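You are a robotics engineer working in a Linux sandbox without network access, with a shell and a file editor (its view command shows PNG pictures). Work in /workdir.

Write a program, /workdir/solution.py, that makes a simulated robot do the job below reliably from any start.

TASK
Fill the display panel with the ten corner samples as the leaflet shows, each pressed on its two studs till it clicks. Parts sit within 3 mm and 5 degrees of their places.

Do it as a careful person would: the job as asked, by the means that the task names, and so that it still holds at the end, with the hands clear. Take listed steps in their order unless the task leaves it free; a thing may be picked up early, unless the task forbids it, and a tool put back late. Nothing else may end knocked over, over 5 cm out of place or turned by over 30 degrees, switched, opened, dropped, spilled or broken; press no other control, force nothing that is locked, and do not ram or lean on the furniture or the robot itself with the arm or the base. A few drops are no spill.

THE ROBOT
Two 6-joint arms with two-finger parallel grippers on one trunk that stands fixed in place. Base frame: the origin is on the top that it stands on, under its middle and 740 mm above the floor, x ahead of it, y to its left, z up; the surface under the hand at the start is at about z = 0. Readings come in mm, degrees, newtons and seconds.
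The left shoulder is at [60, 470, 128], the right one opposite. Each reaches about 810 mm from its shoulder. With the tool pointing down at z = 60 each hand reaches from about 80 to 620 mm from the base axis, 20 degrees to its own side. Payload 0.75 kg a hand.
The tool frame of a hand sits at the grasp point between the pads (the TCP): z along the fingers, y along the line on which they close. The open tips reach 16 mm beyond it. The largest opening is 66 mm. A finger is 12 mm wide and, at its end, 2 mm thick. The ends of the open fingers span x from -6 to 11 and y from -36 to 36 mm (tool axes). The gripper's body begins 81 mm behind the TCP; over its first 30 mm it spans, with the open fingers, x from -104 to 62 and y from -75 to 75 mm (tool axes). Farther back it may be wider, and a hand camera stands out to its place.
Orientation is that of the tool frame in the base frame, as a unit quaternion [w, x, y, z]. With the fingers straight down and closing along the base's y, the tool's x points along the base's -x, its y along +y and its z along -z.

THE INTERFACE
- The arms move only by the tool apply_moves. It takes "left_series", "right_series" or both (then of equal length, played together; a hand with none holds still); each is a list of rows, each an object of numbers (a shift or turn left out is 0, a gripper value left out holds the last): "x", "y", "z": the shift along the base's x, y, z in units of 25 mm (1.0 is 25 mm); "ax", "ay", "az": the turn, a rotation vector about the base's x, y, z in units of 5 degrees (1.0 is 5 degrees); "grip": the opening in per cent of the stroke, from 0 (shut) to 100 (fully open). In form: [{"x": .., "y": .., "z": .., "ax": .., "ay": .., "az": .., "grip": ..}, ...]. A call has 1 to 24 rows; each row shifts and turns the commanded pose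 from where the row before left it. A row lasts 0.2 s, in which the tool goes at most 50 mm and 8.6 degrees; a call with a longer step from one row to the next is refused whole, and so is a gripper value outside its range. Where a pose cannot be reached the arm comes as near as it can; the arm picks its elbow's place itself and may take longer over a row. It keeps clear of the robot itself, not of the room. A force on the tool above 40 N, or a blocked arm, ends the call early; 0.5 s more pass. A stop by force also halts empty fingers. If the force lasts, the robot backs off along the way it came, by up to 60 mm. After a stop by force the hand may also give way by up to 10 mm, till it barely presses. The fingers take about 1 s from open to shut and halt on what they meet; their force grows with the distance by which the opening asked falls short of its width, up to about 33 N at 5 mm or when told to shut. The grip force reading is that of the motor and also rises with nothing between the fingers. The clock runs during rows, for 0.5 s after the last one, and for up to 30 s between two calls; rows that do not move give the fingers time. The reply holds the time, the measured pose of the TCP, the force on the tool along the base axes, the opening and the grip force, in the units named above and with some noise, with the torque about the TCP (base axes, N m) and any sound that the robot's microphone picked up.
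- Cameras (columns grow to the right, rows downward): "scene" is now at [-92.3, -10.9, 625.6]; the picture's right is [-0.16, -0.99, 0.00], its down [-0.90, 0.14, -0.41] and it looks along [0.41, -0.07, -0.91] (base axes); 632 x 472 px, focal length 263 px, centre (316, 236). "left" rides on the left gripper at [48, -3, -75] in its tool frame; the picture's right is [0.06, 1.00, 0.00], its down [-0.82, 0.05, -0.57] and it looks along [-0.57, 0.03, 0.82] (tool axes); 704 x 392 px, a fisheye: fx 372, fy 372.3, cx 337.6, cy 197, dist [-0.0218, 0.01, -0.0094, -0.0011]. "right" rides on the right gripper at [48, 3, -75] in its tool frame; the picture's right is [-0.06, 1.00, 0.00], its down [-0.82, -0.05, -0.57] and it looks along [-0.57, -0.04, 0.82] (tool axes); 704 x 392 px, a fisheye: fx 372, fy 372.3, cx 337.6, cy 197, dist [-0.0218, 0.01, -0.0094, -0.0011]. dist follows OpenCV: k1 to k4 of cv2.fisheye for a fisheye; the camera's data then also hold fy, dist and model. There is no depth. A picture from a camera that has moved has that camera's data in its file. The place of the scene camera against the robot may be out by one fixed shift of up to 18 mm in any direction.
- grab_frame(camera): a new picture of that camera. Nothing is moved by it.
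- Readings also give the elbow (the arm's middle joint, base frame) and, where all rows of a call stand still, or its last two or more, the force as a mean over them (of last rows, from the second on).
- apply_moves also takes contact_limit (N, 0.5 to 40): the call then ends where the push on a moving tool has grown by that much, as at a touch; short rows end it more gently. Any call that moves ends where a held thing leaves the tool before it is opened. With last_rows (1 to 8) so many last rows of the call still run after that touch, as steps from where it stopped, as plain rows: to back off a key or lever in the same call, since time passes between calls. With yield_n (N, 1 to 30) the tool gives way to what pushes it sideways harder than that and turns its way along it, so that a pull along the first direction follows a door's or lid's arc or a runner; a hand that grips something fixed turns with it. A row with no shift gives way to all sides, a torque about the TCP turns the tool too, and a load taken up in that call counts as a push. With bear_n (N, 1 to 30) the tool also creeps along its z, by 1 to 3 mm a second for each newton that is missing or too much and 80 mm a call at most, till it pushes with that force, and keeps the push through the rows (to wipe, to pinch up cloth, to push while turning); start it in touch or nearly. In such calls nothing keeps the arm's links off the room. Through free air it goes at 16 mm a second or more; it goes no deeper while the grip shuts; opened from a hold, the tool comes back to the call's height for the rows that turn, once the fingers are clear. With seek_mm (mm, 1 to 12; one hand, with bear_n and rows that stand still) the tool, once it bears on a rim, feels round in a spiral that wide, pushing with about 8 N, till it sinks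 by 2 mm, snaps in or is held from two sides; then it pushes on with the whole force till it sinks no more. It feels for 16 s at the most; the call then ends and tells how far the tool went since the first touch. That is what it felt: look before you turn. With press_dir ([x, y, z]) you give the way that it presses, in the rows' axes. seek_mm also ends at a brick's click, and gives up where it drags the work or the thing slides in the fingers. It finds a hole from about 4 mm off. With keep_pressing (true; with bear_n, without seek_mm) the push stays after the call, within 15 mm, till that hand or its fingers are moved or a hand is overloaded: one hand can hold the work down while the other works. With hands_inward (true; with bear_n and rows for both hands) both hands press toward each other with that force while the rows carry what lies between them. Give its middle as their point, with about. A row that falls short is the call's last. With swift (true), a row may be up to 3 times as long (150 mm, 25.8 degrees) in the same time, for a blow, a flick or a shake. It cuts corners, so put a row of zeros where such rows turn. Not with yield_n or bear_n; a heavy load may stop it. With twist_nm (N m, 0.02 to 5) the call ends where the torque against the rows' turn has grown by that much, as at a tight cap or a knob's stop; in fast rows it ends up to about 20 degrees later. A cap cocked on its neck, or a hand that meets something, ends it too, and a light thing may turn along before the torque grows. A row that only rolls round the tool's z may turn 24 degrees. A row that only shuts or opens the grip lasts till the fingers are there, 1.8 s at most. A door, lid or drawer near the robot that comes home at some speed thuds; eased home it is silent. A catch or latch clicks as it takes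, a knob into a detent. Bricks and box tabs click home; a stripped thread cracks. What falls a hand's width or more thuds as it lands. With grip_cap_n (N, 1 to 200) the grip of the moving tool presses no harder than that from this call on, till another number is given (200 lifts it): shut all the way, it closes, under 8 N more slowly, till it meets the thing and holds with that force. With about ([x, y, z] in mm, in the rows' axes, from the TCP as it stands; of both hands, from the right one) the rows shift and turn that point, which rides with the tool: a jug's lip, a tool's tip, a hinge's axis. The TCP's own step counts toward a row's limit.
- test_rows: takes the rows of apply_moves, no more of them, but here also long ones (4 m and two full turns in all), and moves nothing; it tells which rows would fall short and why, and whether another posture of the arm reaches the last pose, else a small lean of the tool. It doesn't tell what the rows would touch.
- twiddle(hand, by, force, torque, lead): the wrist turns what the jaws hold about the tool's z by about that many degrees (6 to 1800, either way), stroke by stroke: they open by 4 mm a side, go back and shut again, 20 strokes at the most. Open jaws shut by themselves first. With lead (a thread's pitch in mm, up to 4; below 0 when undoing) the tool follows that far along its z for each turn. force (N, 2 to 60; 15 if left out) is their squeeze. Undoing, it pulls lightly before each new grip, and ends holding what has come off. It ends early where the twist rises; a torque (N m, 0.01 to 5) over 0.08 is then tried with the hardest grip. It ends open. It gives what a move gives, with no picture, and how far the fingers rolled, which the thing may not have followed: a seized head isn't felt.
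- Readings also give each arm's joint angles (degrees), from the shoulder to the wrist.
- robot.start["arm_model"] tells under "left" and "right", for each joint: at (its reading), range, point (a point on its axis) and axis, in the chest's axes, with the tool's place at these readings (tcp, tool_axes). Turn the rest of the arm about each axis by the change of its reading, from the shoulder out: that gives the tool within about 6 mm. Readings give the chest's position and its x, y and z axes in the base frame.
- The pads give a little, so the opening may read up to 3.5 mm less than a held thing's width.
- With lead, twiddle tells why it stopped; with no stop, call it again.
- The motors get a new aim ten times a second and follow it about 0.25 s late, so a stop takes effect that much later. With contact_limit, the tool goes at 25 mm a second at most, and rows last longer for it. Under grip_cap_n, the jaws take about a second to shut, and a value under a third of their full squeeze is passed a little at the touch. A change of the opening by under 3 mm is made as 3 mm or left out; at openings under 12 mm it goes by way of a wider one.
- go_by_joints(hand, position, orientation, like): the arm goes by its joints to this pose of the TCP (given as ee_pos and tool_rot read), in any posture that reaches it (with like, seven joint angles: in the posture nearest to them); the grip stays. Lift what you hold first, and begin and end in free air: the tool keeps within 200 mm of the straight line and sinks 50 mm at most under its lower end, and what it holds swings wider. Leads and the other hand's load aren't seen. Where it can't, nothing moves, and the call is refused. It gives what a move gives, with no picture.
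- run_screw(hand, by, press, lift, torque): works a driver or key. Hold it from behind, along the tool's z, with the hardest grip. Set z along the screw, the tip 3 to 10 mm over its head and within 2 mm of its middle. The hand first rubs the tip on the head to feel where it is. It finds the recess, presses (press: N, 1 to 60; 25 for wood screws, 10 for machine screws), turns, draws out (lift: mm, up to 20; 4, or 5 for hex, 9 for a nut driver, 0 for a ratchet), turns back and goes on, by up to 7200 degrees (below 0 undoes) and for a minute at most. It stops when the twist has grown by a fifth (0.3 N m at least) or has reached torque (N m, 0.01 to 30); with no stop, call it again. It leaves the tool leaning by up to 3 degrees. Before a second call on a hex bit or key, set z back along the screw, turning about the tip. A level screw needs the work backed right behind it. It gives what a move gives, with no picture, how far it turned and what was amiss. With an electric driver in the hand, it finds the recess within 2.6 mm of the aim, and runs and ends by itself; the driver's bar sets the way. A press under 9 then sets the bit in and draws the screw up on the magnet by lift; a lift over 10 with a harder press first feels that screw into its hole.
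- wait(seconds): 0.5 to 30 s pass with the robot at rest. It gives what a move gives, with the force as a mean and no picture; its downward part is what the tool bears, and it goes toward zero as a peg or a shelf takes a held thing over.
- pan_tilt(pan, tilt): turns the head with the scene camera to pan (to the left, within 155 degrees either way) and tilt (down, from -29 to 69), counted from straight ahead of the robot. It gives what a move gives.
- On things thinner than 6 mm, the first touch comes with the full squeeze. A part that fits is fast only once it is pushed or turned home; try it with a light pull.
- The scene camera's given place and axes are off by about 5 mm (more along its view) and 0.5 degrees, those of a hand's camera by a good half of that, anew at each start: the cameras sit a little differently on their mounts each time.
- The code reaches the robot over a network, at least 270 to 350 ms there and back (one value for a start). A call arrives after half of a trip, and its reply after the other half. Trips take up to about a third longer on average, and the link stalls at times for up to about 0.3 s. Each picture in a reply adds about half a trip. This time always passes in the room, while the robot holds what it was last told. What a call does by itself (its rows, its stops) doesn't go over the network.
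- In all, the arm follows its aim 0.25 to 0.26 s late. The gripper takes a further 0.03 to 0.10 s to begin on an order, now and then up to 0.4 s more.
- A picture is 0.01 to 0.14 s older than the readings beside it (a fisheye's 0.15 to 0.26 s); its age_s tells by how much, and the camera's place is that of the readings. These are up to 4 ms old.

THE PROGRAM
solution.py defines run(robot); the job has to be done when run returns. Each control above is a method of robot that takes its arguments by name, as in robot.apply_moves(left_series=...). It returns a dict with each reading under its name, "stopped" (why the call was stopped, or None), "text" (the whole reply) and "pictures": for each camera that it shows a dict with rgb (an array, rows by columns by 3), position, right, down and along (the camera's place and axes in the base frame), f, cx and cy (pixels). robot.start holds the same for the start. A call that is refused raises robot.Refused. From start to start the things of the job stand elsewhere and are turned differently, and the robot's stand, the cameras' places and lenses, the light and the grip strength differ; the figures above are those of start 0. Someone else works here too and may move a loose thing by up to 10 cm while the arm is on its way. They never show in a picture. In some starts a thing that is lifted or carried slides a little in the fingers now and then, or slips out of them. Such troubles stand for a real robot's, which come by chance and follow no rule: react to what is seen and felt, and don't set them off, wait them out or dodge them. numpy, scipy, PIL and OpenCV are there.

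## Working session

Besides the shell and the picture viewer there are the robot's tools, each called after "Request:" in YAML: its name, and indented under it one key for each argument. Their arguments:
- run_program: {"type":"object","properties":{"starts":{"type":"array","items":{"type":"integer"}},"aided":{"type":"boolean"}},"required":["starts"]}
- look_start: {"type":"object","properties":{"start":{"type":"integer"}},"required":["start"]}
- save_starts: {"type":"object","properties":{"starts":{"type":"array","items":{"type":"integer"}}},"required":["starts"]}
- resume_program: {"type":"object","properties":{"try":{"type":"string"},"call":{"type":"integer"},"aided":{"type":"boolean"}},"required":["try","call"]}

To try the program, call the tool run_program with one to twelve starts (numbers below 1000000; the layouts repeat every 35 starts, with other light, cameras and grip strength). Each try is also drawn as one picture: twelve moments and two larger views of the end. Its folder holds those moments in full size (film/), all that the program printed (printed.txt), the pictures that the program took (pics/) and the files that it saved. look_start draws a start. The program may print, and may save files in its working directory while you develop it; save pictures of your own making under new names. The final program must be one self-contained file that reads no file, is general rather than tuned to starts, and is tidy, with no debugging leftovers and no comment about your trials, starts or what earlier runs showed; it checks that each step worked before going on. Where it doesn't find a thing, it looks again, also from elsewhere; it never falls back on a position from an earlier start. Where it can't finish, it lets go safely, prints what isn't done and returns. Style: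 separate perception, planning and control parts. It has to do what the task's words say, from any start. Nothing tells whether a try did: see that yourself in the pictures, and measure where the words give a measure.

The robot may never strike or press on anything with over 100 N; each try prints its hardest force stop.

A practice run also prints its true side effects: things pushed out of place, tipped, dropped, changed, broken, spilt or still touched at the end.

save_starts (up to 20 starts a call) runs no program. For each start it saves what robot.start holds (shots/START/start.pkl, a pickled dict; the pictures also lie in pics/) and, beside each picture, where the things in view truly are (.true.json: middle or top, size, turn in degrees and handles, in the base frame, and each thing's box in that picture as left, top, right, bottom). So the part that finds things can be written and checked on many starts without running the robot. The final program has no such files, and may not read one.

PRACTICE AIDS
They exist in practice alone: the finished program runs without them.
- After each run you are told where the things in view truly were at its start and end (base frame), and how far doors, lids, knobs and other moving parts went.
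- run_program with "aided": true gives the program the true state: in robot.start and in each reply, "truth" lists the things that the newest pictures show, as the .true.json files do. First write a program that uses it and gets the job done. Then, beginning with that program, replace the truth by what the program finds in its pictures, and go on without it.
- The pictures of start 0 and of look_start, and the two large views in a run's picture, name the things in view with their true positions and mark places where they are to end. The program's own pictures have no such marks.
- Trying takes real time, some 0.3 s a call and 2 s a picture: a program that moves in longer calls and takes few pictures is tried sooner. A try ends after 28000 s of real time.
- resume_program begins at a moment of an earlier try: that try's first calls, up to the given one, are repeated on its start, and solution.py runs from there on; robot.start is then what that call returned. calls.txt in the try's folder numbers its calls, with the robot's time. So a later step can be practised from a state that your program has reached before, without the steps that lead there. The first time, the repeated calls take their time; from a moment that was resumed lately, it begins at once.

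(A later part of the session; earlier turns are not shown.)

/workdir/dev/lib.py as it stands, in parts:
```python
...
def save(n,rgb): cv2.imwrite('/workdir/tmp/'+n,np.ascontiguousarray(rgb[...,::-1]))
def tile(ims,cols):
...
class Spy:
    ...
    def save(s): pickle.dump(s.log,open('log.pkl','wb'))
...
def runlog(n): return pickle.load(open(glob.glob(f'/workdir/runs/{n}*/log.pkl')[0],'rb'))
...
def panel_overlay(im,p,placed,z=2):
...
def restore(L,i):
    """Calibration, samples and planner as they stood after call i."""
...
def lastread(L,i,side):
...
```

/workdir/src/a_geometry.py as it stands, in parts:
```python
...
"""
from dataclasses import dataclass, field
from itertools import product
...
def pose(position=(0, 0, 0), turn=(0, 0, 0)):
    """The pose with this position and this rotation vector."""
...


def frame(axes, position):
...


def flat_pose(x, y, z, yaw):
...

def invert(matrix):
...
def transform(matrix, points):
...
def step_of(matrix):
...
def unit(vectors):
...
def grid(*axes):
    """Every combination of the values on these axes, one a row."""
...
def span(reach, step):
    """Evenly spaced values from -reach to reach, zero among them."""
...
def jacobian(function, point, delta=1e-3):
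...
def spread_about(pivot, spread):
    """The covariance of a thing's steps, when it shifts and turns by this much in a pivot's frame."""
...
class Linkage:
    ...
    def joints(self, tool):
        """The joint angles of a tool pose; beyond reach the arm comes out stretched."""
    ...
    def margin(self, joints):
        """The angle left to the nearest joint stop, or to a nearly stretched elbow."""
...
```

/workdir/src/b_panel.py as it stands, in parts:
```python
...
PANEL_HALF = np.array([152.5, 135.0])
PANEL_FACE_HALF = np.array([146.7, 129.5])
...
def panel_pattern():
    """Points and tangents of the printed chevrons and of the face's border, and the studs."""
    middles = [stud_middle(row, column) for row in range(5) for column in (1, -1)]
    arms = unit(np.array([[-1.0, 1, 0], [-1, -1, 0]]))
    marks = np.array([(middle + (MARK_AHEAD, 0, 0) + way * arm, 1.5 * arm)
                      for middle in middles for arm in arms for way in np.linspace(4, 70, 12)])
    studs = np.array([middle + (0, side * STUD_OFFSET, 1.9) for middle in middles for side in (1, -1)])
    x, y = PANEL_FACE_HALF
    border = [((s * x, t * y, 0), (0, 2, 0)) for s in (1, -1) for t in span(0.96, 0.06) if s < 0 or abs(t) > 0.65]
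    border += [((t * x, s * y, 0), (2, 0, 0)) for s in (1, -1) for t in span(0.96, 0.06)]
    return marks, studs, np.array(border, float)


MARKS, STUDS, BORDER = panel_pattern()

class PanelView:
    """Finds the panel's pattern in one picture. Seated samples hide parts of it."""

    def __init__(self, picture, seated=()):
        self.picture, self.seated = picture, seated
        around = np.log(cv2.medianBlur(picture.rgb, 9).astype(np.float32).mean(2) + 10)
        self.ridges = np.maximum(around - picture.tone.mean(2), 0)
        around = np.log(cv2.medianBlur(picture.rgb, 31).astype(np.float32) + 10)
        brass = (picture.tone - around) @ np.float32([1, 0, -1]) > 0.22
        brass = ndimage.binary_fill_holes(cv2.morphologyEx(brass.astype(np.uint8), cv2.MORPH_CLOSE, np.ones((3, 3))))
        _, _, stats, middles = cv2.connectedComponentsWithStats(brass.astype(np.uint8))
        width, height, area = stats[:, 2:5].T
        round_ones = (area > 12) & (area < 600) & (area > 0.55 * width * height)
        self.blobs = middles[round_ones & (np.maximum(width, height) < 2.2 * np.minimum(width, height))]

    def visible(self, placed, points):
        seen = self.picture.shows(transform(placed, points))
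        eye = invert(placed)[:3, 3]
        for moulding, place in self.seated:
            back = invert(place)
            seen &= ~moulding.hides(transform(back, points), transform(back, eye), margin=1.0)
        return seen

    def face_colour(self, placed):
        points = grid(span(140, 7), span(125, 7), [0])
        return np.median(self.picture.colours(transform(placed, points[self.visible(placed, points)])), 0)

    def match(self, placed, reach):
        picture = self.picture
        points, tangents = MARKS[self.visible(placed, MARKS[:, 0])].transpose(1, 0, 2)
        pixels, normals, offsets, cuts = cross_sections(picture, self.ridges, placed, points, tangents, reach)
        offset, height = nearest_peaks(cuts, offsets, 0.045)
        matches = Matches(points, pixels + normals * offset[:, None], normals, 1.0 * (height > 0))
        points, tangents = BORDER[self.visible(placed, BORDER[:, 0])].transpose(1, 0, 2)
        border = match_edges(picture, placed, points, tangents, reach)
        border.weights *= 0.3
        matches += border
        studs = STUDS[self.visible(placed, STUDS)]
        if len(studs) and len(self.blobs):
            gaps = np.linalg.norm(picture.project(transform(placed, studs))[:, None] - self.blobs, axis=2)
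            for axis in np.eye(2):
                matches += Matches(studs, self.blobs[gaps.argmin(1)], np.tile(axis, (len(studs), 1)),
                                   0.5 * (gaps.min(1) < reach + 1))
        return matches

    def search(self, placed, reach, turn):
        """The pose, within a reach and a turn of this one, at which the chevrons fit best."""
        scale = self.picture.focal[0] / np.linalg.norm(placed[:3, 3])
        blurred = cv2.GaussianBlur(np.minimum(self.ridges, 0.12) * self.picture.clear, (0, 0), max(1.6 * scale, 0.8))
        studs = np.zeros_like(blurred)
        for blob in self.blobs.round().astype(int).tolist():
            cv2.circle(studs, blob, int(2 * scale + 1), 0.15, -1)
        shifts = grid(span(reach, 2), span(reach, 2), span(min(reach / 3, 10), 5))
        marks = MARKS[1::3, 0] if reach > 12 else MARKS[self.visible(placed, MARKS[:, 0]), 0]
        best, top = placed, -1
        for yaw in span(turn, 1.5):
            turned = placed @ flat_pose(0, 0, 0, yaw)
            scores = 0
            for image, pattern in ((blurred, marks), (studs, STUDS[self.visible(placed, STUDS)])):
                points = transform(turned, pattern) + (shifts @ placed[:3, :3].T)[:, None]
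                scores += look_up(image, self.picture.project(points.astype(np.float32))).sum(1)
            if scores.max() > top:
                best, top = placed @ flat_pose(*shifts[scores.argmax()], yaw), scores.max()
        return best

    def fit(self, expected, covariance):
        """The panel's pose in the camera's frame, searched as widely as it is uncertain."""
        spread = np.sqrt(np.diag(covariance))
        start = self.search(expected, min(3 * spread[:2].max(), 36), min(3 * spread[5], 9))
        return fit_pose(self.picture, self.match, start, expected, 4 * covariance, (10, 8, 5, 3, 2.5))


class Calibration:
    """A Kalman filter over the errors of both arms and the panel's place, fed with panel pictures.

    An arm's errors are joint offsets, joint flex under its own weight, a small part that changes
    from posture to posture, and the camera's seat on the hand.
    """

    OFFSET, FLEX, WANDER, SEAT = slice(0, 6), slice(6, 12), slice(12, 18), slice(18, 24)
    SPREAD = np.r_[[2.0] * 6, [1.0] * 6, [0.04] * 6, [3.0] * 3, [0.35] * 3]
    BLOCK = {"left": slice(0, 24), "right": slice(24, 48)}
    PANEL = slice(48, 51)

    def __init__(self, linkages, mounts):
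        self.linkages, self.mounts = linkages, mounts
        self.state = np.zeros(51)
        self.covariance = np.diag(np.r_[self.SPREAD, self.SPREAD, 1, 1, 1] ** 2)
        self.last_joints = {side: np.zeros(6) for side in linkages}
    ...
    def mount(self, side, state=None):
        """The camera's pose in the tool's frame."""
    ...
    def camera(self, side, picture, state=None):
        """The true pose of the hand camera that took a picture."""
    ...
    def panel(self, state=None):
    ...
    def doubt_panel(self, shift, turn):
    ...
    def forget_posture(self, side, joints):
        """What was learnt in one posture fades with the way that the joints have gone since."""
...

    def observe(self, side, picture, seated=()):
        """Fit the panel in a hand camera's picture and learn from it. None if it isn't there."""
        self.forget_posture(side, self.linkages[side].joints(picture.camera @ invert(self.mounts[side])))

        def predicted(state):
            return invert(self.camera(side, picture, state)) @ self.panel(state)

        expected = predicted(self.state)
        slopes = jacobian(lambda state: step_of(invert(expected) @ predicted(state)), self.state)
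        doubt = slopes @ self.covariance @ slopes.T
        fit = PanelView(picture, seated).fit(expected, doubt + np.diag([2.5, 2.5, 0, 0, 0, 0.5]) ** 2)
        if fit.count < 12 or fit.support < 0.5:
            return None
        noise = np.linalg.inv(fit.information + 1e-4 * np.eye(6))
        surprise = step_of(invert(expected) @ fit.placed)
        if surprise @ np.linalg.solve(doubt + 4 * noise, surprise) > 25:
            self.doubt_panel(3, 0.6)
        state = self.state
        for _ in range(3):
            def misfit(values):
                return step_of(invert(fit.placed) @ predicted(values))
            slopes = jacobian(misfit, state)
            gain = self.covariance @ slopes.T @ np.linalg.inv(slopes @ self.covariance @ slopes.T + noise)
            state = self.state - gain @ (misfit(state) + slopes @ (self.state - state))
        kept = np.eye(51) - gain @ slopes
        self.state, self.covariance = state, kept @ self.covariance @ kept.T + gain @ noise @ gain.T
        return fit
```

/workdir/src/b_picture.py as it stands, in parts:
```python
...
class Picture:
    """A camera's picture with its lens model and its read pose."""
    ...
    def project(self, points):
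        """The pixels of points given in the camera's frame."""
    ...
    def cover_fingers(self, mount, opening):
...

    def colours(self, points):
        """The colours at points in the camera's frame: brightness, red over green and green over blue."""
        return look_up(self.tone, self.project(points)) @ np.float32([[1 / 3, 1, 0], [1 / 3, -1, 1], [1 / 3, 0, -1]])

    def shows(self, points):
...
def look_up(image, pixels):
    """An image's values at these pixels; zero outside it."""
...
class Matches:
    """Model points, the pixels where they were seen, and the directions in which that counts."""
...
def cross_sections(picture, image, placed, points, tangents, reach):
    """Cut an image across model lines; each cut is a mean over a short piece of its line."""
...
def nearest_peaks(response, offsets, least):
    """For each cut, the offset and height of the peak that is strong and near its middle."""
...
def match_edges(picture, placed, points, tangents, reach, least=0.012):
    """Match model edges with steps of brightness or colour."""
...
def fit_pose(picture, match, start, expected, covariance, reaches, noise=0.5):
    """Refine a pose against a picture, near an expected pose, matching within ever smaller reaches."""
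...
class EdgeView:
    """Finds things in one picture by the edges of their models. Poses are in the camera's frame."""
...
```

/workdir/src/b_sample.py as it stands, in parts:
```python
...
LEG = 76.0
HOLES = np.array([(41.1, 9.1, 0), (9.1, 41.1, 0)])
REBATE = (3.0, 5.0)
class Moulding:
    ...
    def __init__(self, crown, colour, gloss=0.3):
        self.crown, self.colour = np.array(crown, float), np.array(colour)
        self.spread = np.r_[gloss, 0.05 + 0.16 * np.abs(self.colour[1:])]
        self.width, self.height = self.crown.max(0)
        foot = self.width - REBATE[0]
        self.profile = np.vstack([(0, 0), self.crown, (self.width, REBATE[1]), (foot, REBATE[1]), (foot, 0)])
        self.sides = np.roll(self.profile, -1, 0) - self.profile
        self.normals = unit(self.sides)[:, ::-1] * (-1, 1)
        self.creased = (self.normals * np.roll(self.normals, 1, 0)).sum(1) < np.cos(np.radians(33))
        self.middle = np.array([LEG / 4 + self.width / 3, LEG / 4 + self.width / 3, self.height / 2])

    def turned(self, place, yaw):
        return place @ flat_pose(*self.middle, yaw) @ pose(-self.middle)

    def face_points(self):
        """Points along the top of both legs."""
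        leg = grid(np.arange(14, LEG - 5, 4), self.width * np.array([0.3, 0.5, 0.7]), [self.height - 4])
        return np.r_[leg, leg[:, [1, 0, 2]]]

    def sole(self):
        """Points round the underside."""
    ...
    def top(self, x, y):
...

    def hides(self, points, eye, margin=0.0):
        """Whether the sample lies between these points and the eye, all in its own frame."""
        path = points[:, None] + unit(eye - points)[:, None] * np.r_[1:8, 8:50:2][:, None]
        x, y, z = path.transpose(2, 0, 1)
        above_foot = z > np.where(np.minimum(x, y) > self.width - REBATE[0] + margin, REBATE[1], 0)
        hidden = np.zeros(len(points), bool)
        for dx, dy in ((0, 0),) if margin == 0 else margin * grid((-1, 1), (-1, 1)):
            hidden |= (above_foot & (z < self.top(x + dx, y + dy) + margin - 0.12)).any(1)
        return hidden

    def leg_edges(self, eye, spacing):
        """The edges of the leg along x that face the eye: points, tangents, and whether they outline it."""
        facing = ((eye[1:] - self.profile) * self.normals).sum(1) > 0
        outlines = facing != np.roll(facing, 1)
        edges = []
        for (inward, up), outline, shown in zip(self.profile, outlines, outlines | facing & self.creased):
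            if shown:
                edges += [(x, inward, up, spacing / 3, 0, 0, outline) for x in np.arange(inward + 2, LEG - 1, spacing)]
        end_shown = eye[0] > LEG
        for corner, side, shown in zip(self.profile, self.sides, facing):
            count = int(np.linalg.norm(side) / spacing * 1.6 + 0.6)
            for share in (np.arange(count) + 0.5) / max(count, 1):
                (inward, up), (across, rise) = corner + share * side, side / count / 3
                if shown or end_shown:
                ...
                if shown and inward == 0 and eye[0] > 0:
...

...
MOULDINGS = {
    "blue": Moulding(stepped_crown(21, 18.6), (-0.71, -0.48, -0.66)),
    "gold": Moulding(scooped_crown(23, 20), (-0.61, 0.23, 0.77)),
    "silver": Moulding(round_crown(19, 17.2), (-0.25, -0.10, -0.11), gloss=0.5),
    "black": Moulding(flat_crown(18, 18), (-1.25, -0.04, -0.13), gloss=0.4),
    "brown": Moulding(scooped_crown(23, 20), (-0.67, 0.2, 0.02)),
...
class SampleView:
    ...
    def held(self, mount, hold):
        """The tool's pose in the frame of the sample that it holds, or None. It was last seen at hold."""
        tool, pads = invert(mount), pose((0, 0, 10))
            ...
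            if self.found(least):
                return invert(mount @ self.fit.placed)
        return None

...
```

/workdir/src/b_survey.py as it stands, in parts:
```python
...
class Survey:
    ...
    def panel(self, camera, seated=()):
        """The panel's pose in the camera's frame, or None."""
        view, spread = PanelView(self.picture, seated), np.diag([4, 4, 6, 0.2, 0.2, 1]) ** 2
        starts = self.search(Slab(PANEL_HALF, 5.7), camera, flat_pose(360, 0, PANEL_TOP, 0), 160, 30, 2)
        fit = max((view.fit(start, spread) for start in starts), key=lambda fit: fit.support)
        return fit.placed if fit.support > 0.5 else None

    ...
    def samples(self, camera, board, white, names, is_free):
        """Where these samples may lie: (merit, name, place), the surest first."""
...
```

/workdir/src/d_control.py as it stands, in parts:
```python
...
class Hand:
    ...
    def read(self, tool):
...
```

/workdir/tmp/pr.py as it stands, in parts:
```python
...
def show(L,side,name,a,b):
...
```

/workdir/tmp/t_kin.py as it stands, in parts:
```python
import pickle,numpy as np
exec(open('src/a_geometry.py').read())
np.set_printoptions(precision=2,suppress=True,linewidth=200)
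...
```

View /workdir/tmp/a.png

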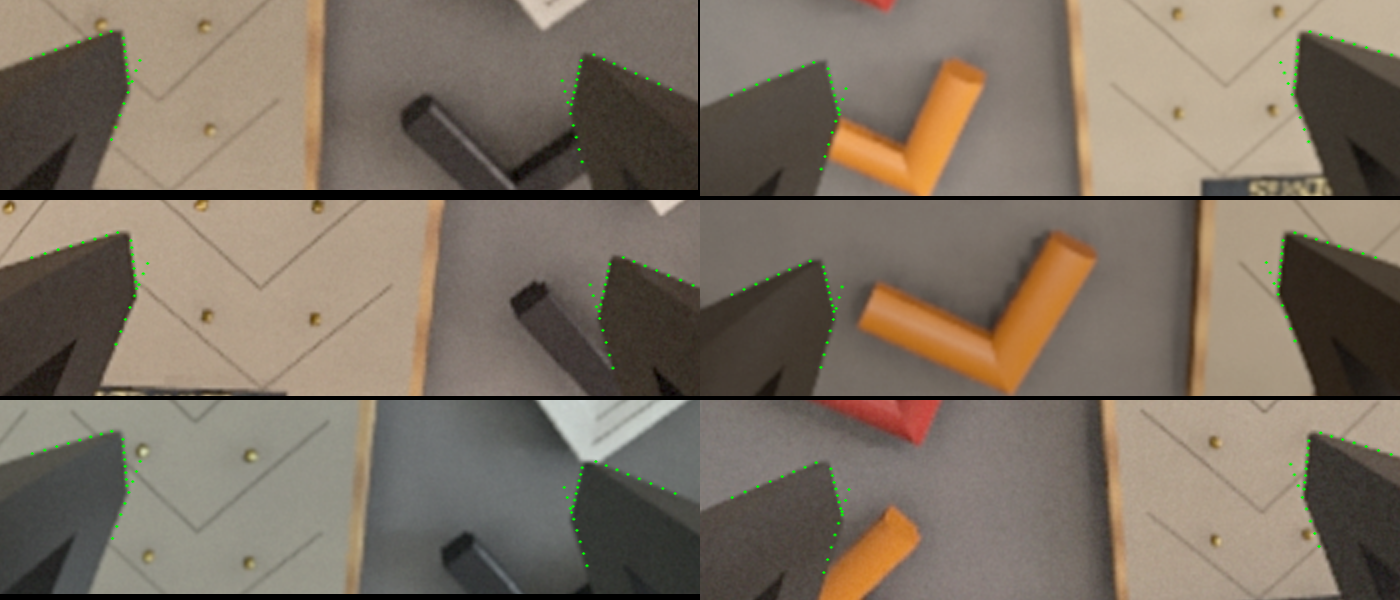

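```bash
cd /workdir; python - <<'E'
import re
def sub(p,a,b,n=1):
    s=open(p).read(); assert a in s,(p,a[:60]); open(p,'w').write(s.replace(a,b) if n==0 else s.replace(a,b,n))
P='src/b_picture.py'
sub('src/a_geometry.py','from dataclasses import','from copy import copy\nfrom dataclasses import')
sub(P,'''    def colours(self, points):''','''    def without(self, samples):
        """This picture with samples, each a moulding and its pose in the camera's frame, marked as hidden."""
        rest = copy(self)
        rest.clear = self.clear.copy()
        for moulding, placed in samples:
            for piece in np.round(self.project(transform(placed, moulding.pieces))).astype(np.int32):
                cv2.fillConvexPoly(rest.clear, cv2.convexHull(piece), 0)
        return rest

    def colours(self, points):''')
s=open(P).read()+'''

class Fingertips:
    """The outline of both fingers' ends as the hand's camera sees it, in the tool's frame."""

    LINES = np.array([[(12, 9, 0), (9.4, 3, 14)], [(7.5, 0.3, 17.2), (0, 0.3, 17.2)], [(-2.5, 0.5, 14), (-7.6, 1.9, 0)]])

    def __init__(self, opening):
        self.lines = np.vstack([(self.LINES + (0, opening / 2, 0)) * (1, side, 1) for side in (1, -1)])

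    def edges(self, eye, spacing):
        starts, ends = self.lines.transpose(1, 0, 2)
        points = np.linspace(starts, ends, 8, axis=1).reshape(-1, 3)
        return points, np.repeat((ends - starts) / 20, 8, axis=0), np.ones(len(points))
'''
open(P,'w').write(s)

P='src/b_sample.py'
sub(P,'''        self.middle = np.array([LEG / 4 + self.width / 3, LEG / 4 + self.width / 3, self.height / 2])
''','''        self.middle = np.array([LEG / 4 + self.width / 3, LEG / 4 + self.width / 3, self.height / 2])
        self.pieces = self.cut_up(margin=1.2)

    def cut_up(self, margin):
        """The corners of short convex pieces that together enclose the sample, with a margin."""
        section = self.profile + margin * np.sign(self.profile - self.profile.max(0) / 2)
        cuts = np.linspace(-margin, LEG + margin, 5)
        leg = np.array([[(x, *corner) for x in ends for corner in section] for ends in zip(cuts, cuts[1:])])
        leg[..., 0] = np.maximum(leg[..., 0], leg[..., 1])
        return np.r_[leg, leg[..., [1, 0, 2]]]
''')
s=open(P).read(); a=s.index('    def hides('); b=s.index('    def leg_edges')
s=s[:a]+'''    def hides(self, points, eye):
        """Whether the sample lies between these points and the eye, all in its own frame."""
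        path = points[:, None] + unit(eye - points)[:, None] * np.r_[1:8, 8:50:2][:, None]
        x, y, z = path.transpose(2, 0, 1)
        above_foot = z > np.where(np.minimum(x, y) > self.width - REBATE[0], REBATE[1], 0)
        return (above_foot & (z < self.top(x, y) - 0.12)).any(1)

'''+s[b:]
s=s.replace('''"""The tool's pose in the frame of the sample that it holds, or None. It was last seen at hold."""''','''"""A held sample's pose in the camera's frame, or None. Hold is the tool's last pose in its frame."""''')
s=s.replace("return invert(mount @ self.fit.placed)","return self.fit.placed")
open(P,'w').write(s)

P='src/b_panel.py'
s=open(P).read(); a=s.index('class PanelView'); b=s.index('class Calibration')
s=s[:a]+'''class PanelView:
    """Finds the panel's pattern in one picture, near an expected pose. Seated samples hide parts of it."""

    def __init__(self, picture, expected, seated=()):
        self.picture = picture = picture.without([(moulding, expected @ seat) for moulding, seat in seated])
        self.expected = expected
        around = np.log(cv2.medianBlur(picture.rgb, 9).astype(np.float32).mean(2) + 10)
        self.ridges = np.maximum(around - picture.tone.mean(2), 0)
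        around = np.log(cv2.medianBlur(picture.rgb, 31).astype(np.float32) + 10)
        brass = ((picture.tone - around) @ np.float32([1, 0, -1]) > 0.22) & (picture.clear > 0)
        brass = ndimage.binary_fill_holes(cv2.morphologyEx(brass.astype(np.uint8), cv2.MORPH_CLOSE, np.ones((3, 3))))
        _, _, stats, middles = cv2.connectedComponentsWithStats(brass.astype(np.uint8))
        width, height, area = stats[:, 2:5].T
        round_ones = (area > 12) & (area < 600) & (area > 0.55 * width * height)
        whole = look_up(cv2.erode(picture.clear, np.ones((15, 15))), middles) > 0.99
        self.blobs = middles[round_ones & whole & (np.maximum(width, height) < 2.2 * np.minimum(width, height))]

    def visible(self, placed, points):
        return self.picture.shows(transform(placed, points))

    def face_colour(self, placed):
        points = grid(span(140, 7), span(125, 7), [0])
        return np.median(self.picture.colours(transform(placed, points[self.visible(placed, points)])), 0)

    def match(self, placed, reach):
        picture = self.picture
        points, tangents = MARKS[self.visible(placed, MARKS[:, 0])].transpose(1, 0, 2)
        pixels, normals, offsets, cuts = cross_sections(picture, self.ridges * picture.clear, placed, points, tangents, reach)
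        offset, height = nearest_peaks(cuts, offsets, 0.045)
        matches = Matches(points, pixels + normals * offset[:, None], normals, 1.0 * (height > 0))
        points, tangents = BORDER[self.visible(placed, BORDER[:, 0])].transpose(1, 0, 2)
        border = match_edges(picture, placed, points, tangents, reach)
        border.weights *= 0.3
        matches += border
        studs = STUDS[self.visible(placed, STUDS)]
        if len(studs) and len(self.blobs):
            gaps = np.linalg.norm(picture.project(transform(placed, studs))[:, None] - self.blobs, axis=2)
            for axis in np.eye(2):
                matches += Matches(studs, self.blobs[gaps.argmin(1)], np.tile(axis, (len(studs), 1)),
                                   0.5 * (gaps.min(1) < reach + 1))
        return matches

    def search(self, reach, turn, count):
        """The poses, within a reach and a turn of the expected one, at which chevrons and studs fit best."""
        picture, placed = self.picture, self.expected
        step, scale = 1.0 if reach < 12 else 2.0, picture.focal[0] / np.linalg.norm(placed[:3, 3])
        lines = cv2.GaussianBlur(np.minimum(self.ridges, 0.12) * picture.clear, (0, 0), max(0.8 * step * scale, 0.8))
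        studs = np.zeros_like(lines)
        for blob in self.blobs.round().astype(int).tolist():
            cv2.circle(studs, blob, int(2 * scale + 1), 0.15, -1)
        shifts, found = grid(span(reach, step), span(reach, step), span(min(reach / 3, 10), 5)), []
        for yaw in span(turn, 0.75 * step):
            turned, scores = placed @ flat_pose(0, 0, 0, yaw), 0
            for image, pattern in ((lines, MARKS[1::int(step) + 1, 0]), (studs, STUDS)):
                points = transform(turned, pattern) + (shifts @ placed[:3, :3].T)[:, None]
                scores += look_up(image, picture.project(points.astype(np.float32))).sum(1)
            found += [(scores[index], placed @ flat_pose(*shifts[index], yaw)) for index in np.argsort(-scores)[:30]]
        best = []
        for _, start in sorted(found, key=lambda pair: -pair[0]):
            if all(np.linalg.norm((start - other)[:3, 3]) > 3 * step for other in best):
                best.append(start)
        return best[:count]

    def fit(self, covariance):
        """The panel's pose in the camera's frame, searched as widely as it is uncertain."""
        spread = np.sqrt(np.diag(covariance))
        starts = [self.expected] + self.search(min(3 * spread[:2].max(), 36), min(3 * spread[5], 9), 2)
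        return max((fit_pose(self.picture, self.match, start, self.expected, 4 * covariance, (10, 8, 5, 3, 2.5))
                    for start in starts), key=lambda fit: fit.support * fit.count)


'''+s[b:]
s=s.replace("[3.0] * 3, [0.35] * 3]","2, 2, 4, [0.35] * 3]")
a=s.index('    def observe(')
s=s[:a]+'''    def slopes(self, predicted, placed, state):
        """How a pose that the state predicts changes with the state, in steps from this pose."""
        return jacobian(lambda values: step_of(invert(placed) @ predicted(values)), state)

    def update(self, predicted, placed, noise):
        """Take in a pose that was measured with this noise; predicted(state) is the same pose by the state."""
        state = self.state
        for _ in range(3):
            slopes = self.slopes(predicted, placed, state)
            gain = self.covariance @ slopes.T @ np.linalg.inv(slopes @ self.covariance @ slopes.T + noise)
            state = self.state - gain @ (step_of(invert(placed) @ predicted(state)) + slopes @ (self.state - state))
        kept = np.eye(51) - gain @ slopes
        self.state, self.covariance = state, kept @ self.covariance @ kept.T + gain @ noise @ gain.T

    def observe_fingers(self, side, picture, opening):
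        """Learn the camera's seat on the hand from where the open fingertips show."""
        def predicted(state):
            return invert(self.mount(side, state))

        view, tips = EdgeView(picture, spacing=1.0, shrink=2, blur=2.6), Fingertips(opening)
        (_, start), = view.search(tips, [predicted(self.state)], grid(span(7, 1), span(7, 1), span(13, 1.5)))
        fit = view.fit(tips, start, spread_about(invert(start), (3, 3, 3, 0.1, 0.1, 0.3)), (5, 3, 2))
        if fit.support > 0.8:
            self.update(predicted, fit.placed, np.diag([0.5, 0.5, 0.8, 90, 90, 90]) ** 2)

    def observe(self, side, picture, seated=(), in_free_air=lambda placed: True):
        """Fit the panel in a hand camera's picture; None if it isn't there.

        A hand that touches something is bent out of its pose, so only pictures in free air are learnt from.
        """
        def predicted(state):
            return invert(self.camera(side, picture, state)) @ self.panel(state)

        self.forget_posture(side, self.linkages[side].joints(picture.camera @ invert(self.mounts[side])))
        expected = predicted(self.state)
        slopes = self.slopes(predicted, expected, self.state)
        doubt = slopes @ self.covariance @ slopes.T
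        fit = PanelView(picture, expected, seated).fit(doubt + np.diag([2.5, 2.5, 1, 0.1, 0.1, 0.5]) ** 2)
        if fit.count < 12 or fit.support < 0.6:
            return None
        if in_free_air(fit.placed):
            noise = np.linalg.inv(fit.information + 1e-4 * np.eye(6))
            surprise = step_of(invert(expected) @ fit.placed)
            if surprise @ np.linalg.solve(doubt + 4 * noise, surprise) > 25:
                self.doubt_panel(3, 0.6)
            self.update(predicted, fit.placed, noise)
        return fit
'''
open(P,'w').write(s)
P='src/b_survey.py'
sub(P,'''        view, spread = PanelView(self.picture, seated), np.diag([4, 4, 6, 0.2, 0.2, 1]) ** 2
''','''        spread = np.diag([4, 4, 6, 0.2, 0.2, 1]) ** 2
''')
sub(P,"view.fit(start, spread) for start in starts","PanelView(self.picture, start, seated).fit(spread) for start in starts")
E
cat > tmp/t_pan.py <<'E'
exec(open('/workdir/tmp/v1.py').read().split("if __name__")[0])
np.set_printoptions(precision=1)
rng=np.random.default_rng(0)
for run in sys.argv[1:]:
    L=runlog(run); res=[]
    for i,(n,k,r) in enumerate(L):
        if n=='grab_frame' and 'seated' in k and i>22:
            side=list(r['pictures'])[0]; c,S,P=restore(L,i-1); p=Picture(r['pictures'][side]); w=lastread(L,i,side)[side+'_width']
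            p.cover_fingers(c.mount(side),w+.8); seated=[(MOULDINGS[a],b) for a,b in k['seated']]
            if k.get('kind')=='held': p=p.without([(MOULDINGS[k['name']],k['placed'])]); seated=[x for x in seated if x[0] is not MOULDINGS[k['name']]]
            c,S,P=restore(L,i); t=time.time(); f0=c.observe(side,p,seated,lambda q:False); t=time.time()-t
            c.state[48:]+=rng.normal(0,(2.5,2.5,.5)); f1=c.observe(side,p,seated,lambda q:False)
            if f0 is None or f1 is None: print(i,k['name'],f0 and (f0.count,f0.support),f1 and (f1.count,f1.support)); continue
            seat=S[k['name']].seat; d=np.abs(transform(f0.placed@seat,HOLES)-transform(f1.placed@seat,HOLES)).max()
            res.append((f0.count,f0.support,f1.support,d,t))
            if d>.8 or f0.support<.8: print(i,k['name'],np.array(res[-1]))
    print(run,len(res)); print(np.round(np.percentile(res,(0,10,50,90,100),axis=0),2).tolist())
E
OMP_NUM_THREADS=1 timeout 550 python tmp/t_pan.py 021_start0 021_start3
```

```text
254 red [33.   1.   1.   5.9  0.1]
317 red [34.   1.   1.   5.7  0.1]
351 red [46.   1.   1.   6.2  0.1]
021_start0 53
[[33.0, 0.87, 0.89, 0.0, 0.14], [38.4, 0.92, 0.91, 0.0, 0.15], [55.0, 0.97, 0.97, 0.04, 0.15], [71.4, 1.0, 1.0, 0.3, 0.16], [110.0, 1.0, 1.0, 6.2, 0.22]]
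263 red [37.   0.9  0.8  4.9  0.2]
302 pink [57.   1.   0.8  1.   0.1]
366 orange None None
387 orange [28.   1.   1.   7.   0.1]
406 orange None None
410 orange None None
429 orange None (35, np.float64(0.9722222222222222))
448 orange None None
467 orange None None
486 orange None None
505 orange None None
021_start3 40
[[28.0, 0.86, 0.8, 0.0, 0.14], [29.9, 0.93, 0.91, 0.01, 0.15], [47.5, 0.98, 0.98, 0.03, 0.15], [68.4, 1.0, 1.0, 0.4, 0.16], [97.0, 1.0, 1.0, 6.99, 0.17]]
```

```bash
cd /workdir; cat > tmp/v5.py <<'E'
exec(open('/workdir/tmp/v1.py').read().split("if __name__")[0])
ims=[]
for arg in sys.argv[1:]:
    run,ii=arg.split(':'); L=runlog(run)
    for i in map(int,ii.split(',')):
            n,k,r=L[i]
            side=list(r['pictures'])[0]; c,S,P=restore(L,i-1); p=Picture(r['pictures'][side]); w=lastread(L,i,side)[side+'_width']
            p.cover_fingers(c.mount(side),w+.8); seated=[(MOULDINGS[a],b) for a,b in k['seated']]
            if k.get('kind')=='held': p=p.without([(MOULDINGS[k['name']],k['placed'])]); seated=[x for x in seated if x[0] is not MOULDINGS[k['name']]]
            ex=invert(c.camera(side,p))@c.panel(); v=PanelView(p,ex,seated)
            im=(255*(p.rgb/255.)**.7*(.6+.4*v.picture.clear[...,None])).astype(np.uint8)
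            panel_overlay(im,v.picture,ex,z=1)
            for b in v.blobs: cv2.circle(im,tuple(b.round().astype(int).tolist()),11,(0,255,0),1)
            cv2.putText(im,str(i),(10,380),0,.7,(255,255,255),2); ims.append(im)
save('a.png',tile(ims,2))
E
python tmp/v5.py 021_start0:254,351 021_start3:263,366,387,406
```

```text
(no output)
```

View /workdir/tmp/a.png

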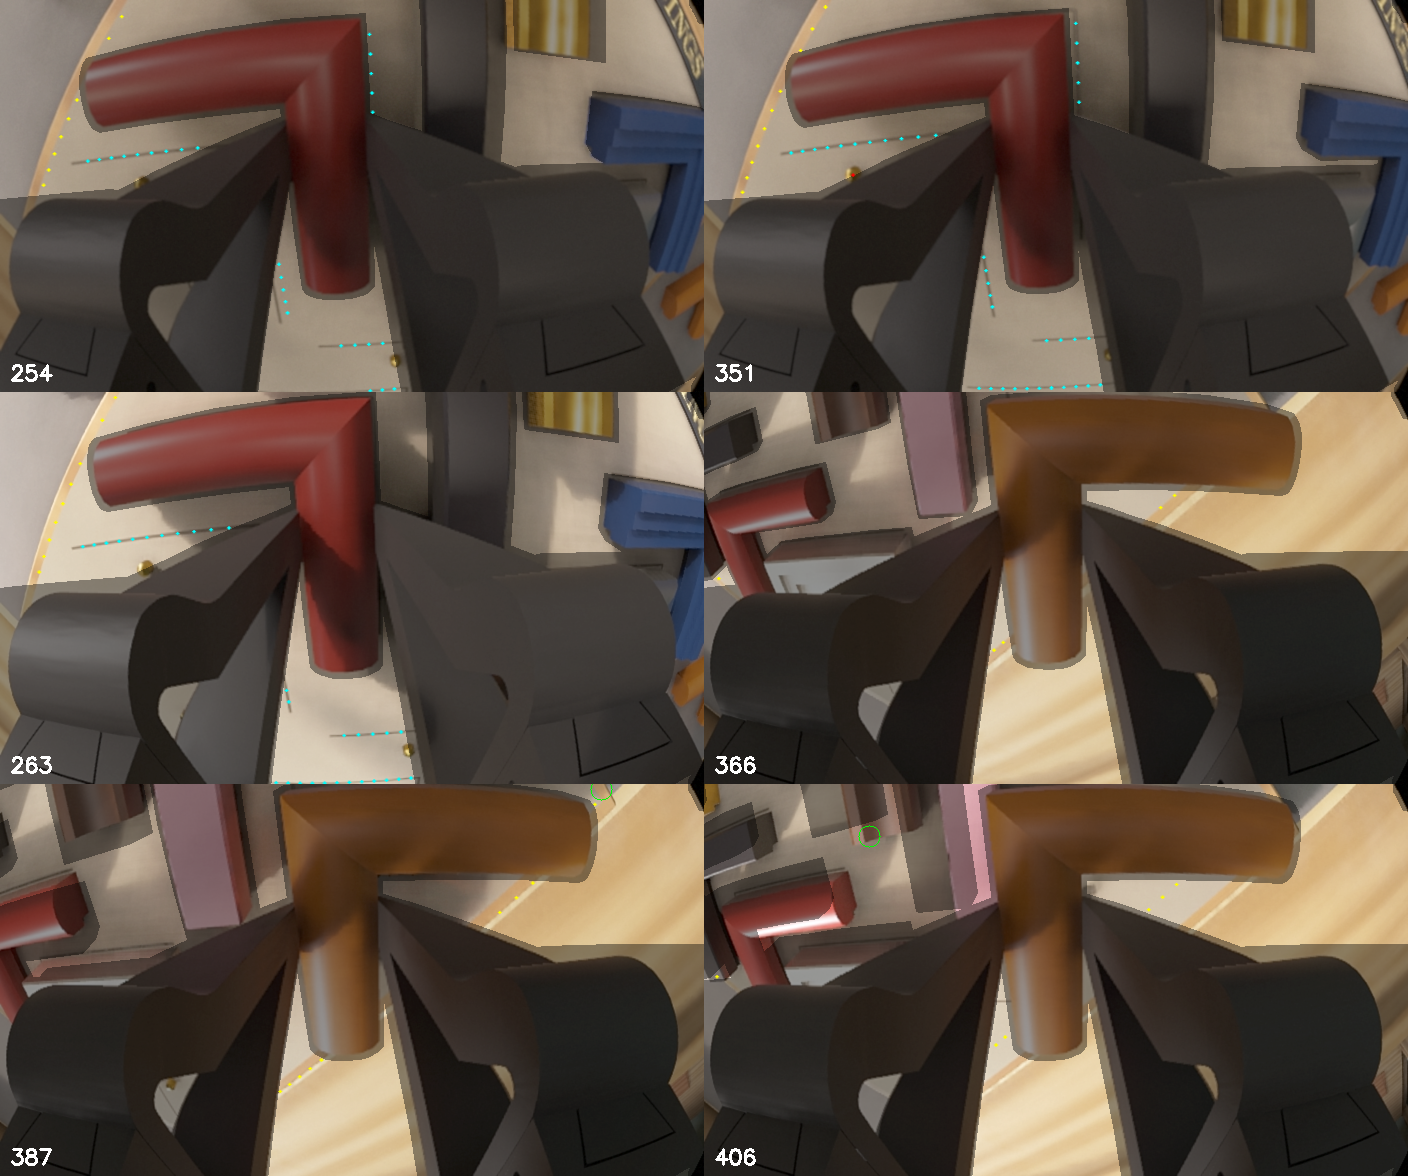

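```bash
cd /workdir; cat > dev/ed.py <<'E'
def sub(p,a,b,n=1):
    p='/workdir/'+p; s=open(p).read(); assert a in s,(p,a[:70]); open(p,'w').write(s.replace(a,b) if n==0 else s.replace(a,b,n))
def between(p,a,b,new):
    p='/workdir/'+p; s=open(p).read(); i=s.index(a); j=s.index(b,i) if b else len(s); open(p,'w').write(s[:i]+new+s[j:])
E
python - <<'E'
exec(open('dev/ed.py').read())
P='src/b_panel.py'
between(P,'    x, y = PANEL_FACE_HALF','    return marks','''    border = []
    for (x, y), s, t in product((PANEL_FACE_HALF, PANEL_HALF), (1, -1), span(0.96, 0.08)):
        border += [((t * x, s * y, 0), (2, 0, 0))] + [((s * x, t * y, 0), (0, 2, 0))] * bool(s < 0 or abs(t) > 0.65)
''')
between(P,'class PanelView:','        around = np.log','''class SeatedSamples:
    """The edges that the samples on the panel show to an eye, in the panel's frame."""

    def __init__(self, seated, eye):
        points, tangents, weights = np.zeros((0, 3)), np.zeros((0, 3)), np.zeros(0)
        for moulding, seat in seated:
            own, along, sure = moulding.edges(transform(invert(seat), eye), 5.0)
            own, shown = transform(seat, own), sure > 0
            for other, place in seated:
                if other is not moulding:
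                    shown &= ~other.hides(transform(invert(place), own), transform(invert(place), eye))
            points, weights = np.r_[points, own[shown]], np.r_[weights, sure[shown]]
            tangents = np.r_[tangents, along[shown] @ seat[:3, :3].T]
        self.points, self.tangents, self.weights = points, tangents, weights

    def edges(self, eye, spacing):
        return self.points, self.tangents, self.weights


class PanelView:
    """Finds the panel in one picture, near an expected pose, by its pattern and the samples seated on it."""

    def __init__(self, picture, expected, seated=()):
        self.whole, self.expected = picture, expected
        self.samples = SeatedSamples(seated, invert(expected)[:3, 3])
        self.picture = picture = picture.without([(moulding, expected @ seat) for moulding, seat in seated])
''')
sub(P,'''        matches += border
''','''        matches += border
        shown = self.whole.shows(transform(placed, self.samples.points))
        outlines = match_edges(picture, placed, self.samples.points[shown], self.samples.tangents[shown], reach)
        outlines.weights *= 0.4 * self.samples.weights[shown]
        matches += outlines
''')
between(P,'    def search(self, reach, turn, count)','class Calibration','''    def search(self, reach, turn, count):
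        """The poses, within a reach and a turn of the expected one, at which the panel fits best."""
        picture, placed = self.picture, self.expected
        step, scale = 1.5 if reach < 12 else 2.0, picture.focal[0] / np.linalg.norm(placed[:3, 3])
        blur = max(0.8 * step * scale, 0.8)
        lines = cv2.GaussianBlur(np.minimum(self.ridges, 0.12) * picture.clear, (0, 0), blur)
        edges = EdgeView(self.whole, spacing=5.0, shrink=1 + (blur > 2), blur=blur)
        studs = np.zeros_like(lines)
        for blob in self.blobs.round().astype(int).tolist():
            cv2.circle(studs, blob, int(2 * scale + 1), 0.15, -1)
        shifts, found = grid(span(reach, step), span(reach, step), span(min(reach / 3, 10), 5)), []
        moves = shifts @ placed[:3, :3].T
        for yaw in span(turn, 0.75 * step):
            turned, scores = placed @ flat_pose(0, 0, 0, yaw), 0
            for image, pattern in ((lines, MARKS[1::3, 0]), (studs, STUDS)):
                points = transform(turned, pattern) + moves[:, None]
                scores += look_up(image, picture.project(points.astype(np.float32))).sum(1)
            if len(self.samples.points):
                scores += 0.03 * self.samples.weights.sum() * edges.scores(self.samples, turned, moves)
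            found += [(scores[index], placed @ flat_pose(*shifts[index], yaw)) for index in np.argsort(-scores)[:30]]
        best = []
        for _, start in sorted(found, key=lambda pair: -pair[0]):
            if all(np.linalg.norm((start - other)[:3, 3]) > 2.5 * step for other in best):
                best.append(start)
        return best[:count]

    def fit(self, covariance):
        """The panel's pose in the camera's frame, searched as widely as it is uncertain."""
        spread = np.sqrt(np.diag(covariance))
        starts = [self.expected] + self.search(min(3 * spread[:2].max(), 36), min(3 * spread[5], 9), 2)
        return max((fit_pose(self.picture, self.match, start, self.expected, 4 * covariance, (10, 8, 5, 3, 2.5))
                    for start in starts), key=lambda fit: fit.support * fit.count)


''')
E
sed -i 's/if d>.8 or f0.support<.8/if d>.8 or f0.support<.7/; s/            res.append((f0.count/            if k.get("kind")=="held":\n                h=transform(invert(f0.placed@seat)@k["placed"],HOLES)-HOLES\n                if h[:,2].max()<3.3: print("   on",i,k["name"],h.ravel())\n            res.append((f0.count/' tmp/t_pan.py
OMP_NUM_THREADS=1 timeout 550 python tmp/t_pan.py 021_start0 021_start3
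```

```text
   on 42 blue [ 0.3  0.   1.8  0.2 -0.1  2.1]
   on 53 blue [ 0.3 -0.3  2.   0.2 -0.3  3. ]
   on 72 blue [0.2 0.2 1.6 0.1 0.  1.8]
   on 108 gold [-0.1 -0.5  1.2  0.7  0.3  1.5]
114 gold [143.    0.6   0.6   0.1   0.3]
   on 133 silver [-0.3 -0.5  1.7 -0.3 -0.6  2.1]
   on 179 black [-0.  -0.3  1.9  0.1 -0.2  1.4]
   on 232 brown [-0.1  0.1  1.6 -0.1  0.1  1.9]
   on 317 red [0.2 0.3 1.3 0.2 0.2 1.1]
021_start0 53
[[43.0, 0.61, 0.62, 0.0, 0.19], [55.2, 0.74, 0.74, 0.0, 0.22], [156.0, 0.82, 0.82, 0.02, 0.26], [258.8, 0.93, 0.95, 0.21, 0.32], [360.0, 1.0, 1.0, 0.65, 0.36]]
   on 39 blue [ 0.1 -0.1  1.2  0.2 -0.1  1.2]
   on 65 gold [-0.1 -0.4  1.4  0.1 -0.3  1.4]
   on 93 silver [0.4 0.2 1.4 0.3 0.1 1.7]
   on 135 black [ 0.4 -0.2  2.1  0.5 -0.2  1.6]
   on 174 brown [-0.2  0.4  1.5 -0.1  0.5  2. ]
   on 224 brown [0.5 0.4 1.3 0.5 0.4 1.6]
   on 263 red [-0.  -0.8  2.3 -0.  -0.8  2. ]
   on 297 pink [-0.4 -0.8  1.9 -0.4 -0.7  2.4]
302 pink [259.    0.7   0.6   0.3   0.3]
   on 331 white [-0.4  0.2  1.9 -0.3  0.3  1.5]
021_start3 48
[[41.0, 0.67, 0.64, 0.0, 0.18], [59.9, 0.77, 0.74, 0.0, 0.2], [163.5, 0.82, 0.83, 0.02, 0.26], [276.3, 0.94, 0.94, 0.2, 0.4], [387.0, 0.98, 0.98, 0.76, 1.16]]
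```

```bash
cd /workdir; sed -i 's/fit.support < 0.6:/fit.support < 0.5:/' src/b_panel.py; cat > tmp/t_pan2.py <<'E'
exec(open('/workdir/tmp/v1.py').read().split("if __name__")[0])
np.set_printoptions(precision=1)
rng=np.random.default_rng(0); out=[]
for run in sys.argv[1:]:
    L=runlog(run)
    for i,(n,k,r) in enumerate(L[:400]):
        if n=='grab_frame' and 'seated' in k and i>22 and k.get('kind')=='held':
            side=list(r['pictures'])[0]; c,S,P=restore(L,i-1); p=Picture(r['pictures'][side]); w=lastread(L,i,side)[side+'_width']
            p.cover_fingers(c.mount(side),w+.8); seated=[(MOULDINGS[a],b) for a,b in k['seated']]
            p=p.without([(MOULDINGS[k['name']],k['placed'])]); seated=[x for x in seated if x[0] is not MOULDINGS[k['name']]]
            c,S,P=restore(L,i); f0=c.observe(side,p,seated,lambda q:False); seat=S[k['name']].seat
            if (invert(f0.placed@seat)@k['placed'])[2,3]<18: continue
            for t in range(12):
                c,S,P=restore(L,i); a=rng.uniform(0,6.28); d=np.r_[rng.uniform(10,100)*np.array([np.cos(a),np.sin(a)]),rng.normal(0,2)]
                if t==0: d=np.array([50,0,0.])
                if t==1: d=np.array([-50,0,0.])
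                c.state[48:]+=d; f1=c.observe(side,p,seated,lambda q:False)
                if f1:
                    e=np.abs(transform(f0.placed@seat,HOLES)-transform(f1.placed@seat,HOLES)).max()
                    if e>2: print(i,k['name'],d,f1.count,round(f1.support,2),'true',f0.count,round(f0.support,2),'err',round(e))
                out.append(bool(f1))
print(len(out),sum(out))
E
OMP_NUM_THREADS=1 timeout 550 python tmp/t_pan2.py 021_start0 021_start3
```

```text
33 blue [50.  0.  0.] 71 0.75 true 71 1.0 err 38
33 blue [-50.   0.   0.] 70 0.99 true 71 1.0 err 38
99 gold [50.  0.  0.] 68 0.8 true 66 0.97 err 33
99 gold [-50.   0.   0.] 59 0.61 true 66 0.97 err 33
127 silver [12.4 -5.8  1.2] 117 0.62 true 155 0.88 err 5
170 black [-50.   0.   0.] 109 0.65 true 205 0.77 err 37
203 brown [-50.   0.   0.] 128 0.58 true 220 0.74 err 34
228 brown [50.  0.  0.] 135 0.51 true 233 0.8 err 36
228 brown [-50.   0.   0.] 119 0.65 true 233 0.8 err 36
228 brown [-11.4  24.4   1.2] 125 0.54 true 233 0.8 err 20
284 red [-50.   0.   0.] 109 0.56 true 267 0.85 err 34
33 blue [50.  0.  0.] 63 0.86 true 62 0.91 err 33
33 blue [-50.   0.   0.] 50 0.82 true 62 0.91 err 33
56 gold [50.  0.  0.] 55 0.87 true 55 0.96 err 33
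56 gold [-50.   0.   0.] 47 0.61 true 55 0.96 err 33
56 gold [-52.6   4.6  -0.1] 46 0.6 true 55 0.96 err 33
84 silver [-50.   0.   0.] 64 0.54 true 177 0.91 err 38
84 silver [-41.4  -7.2   0.3] 63 0.54 true 177 0.91 err 38
84 silver [-0.8 11.1 -1.4] 112 0.59 true 177 0.91 err 4
129 black [-50.   0.   0.] 72 0.68 true 149 0.87 err 37
129 black [-20.4 -10.3   0.3] 85 0.56 true 149 0.87 err 13
129 black [-63.4  -3.1   1.3] 60 0.61 true 149 0.87 err 37
163 brown [-50.   0.   0.] 50 0.53 true 146 0.77 err 36
218 brown [50.  0.  0.] 102 0.52 true 313 0.89 err 38
218 brown [12.  12.8 -2. ] 183 0.52 true 313 0.89 err 4
290 pink [50.  0.  0.] 96 0.56 true 220 0.77 err 33
290 pink [11.4  5.  -1.4] 157 0.54 true 220 0.77 err 4
366 orange [50.  0.  0.] 126 0.53 true 230 0.8 err 35
366 orange [47.3 -6.7  1.7] 126 0.53 true 230 0.8 err 35
264 35
```

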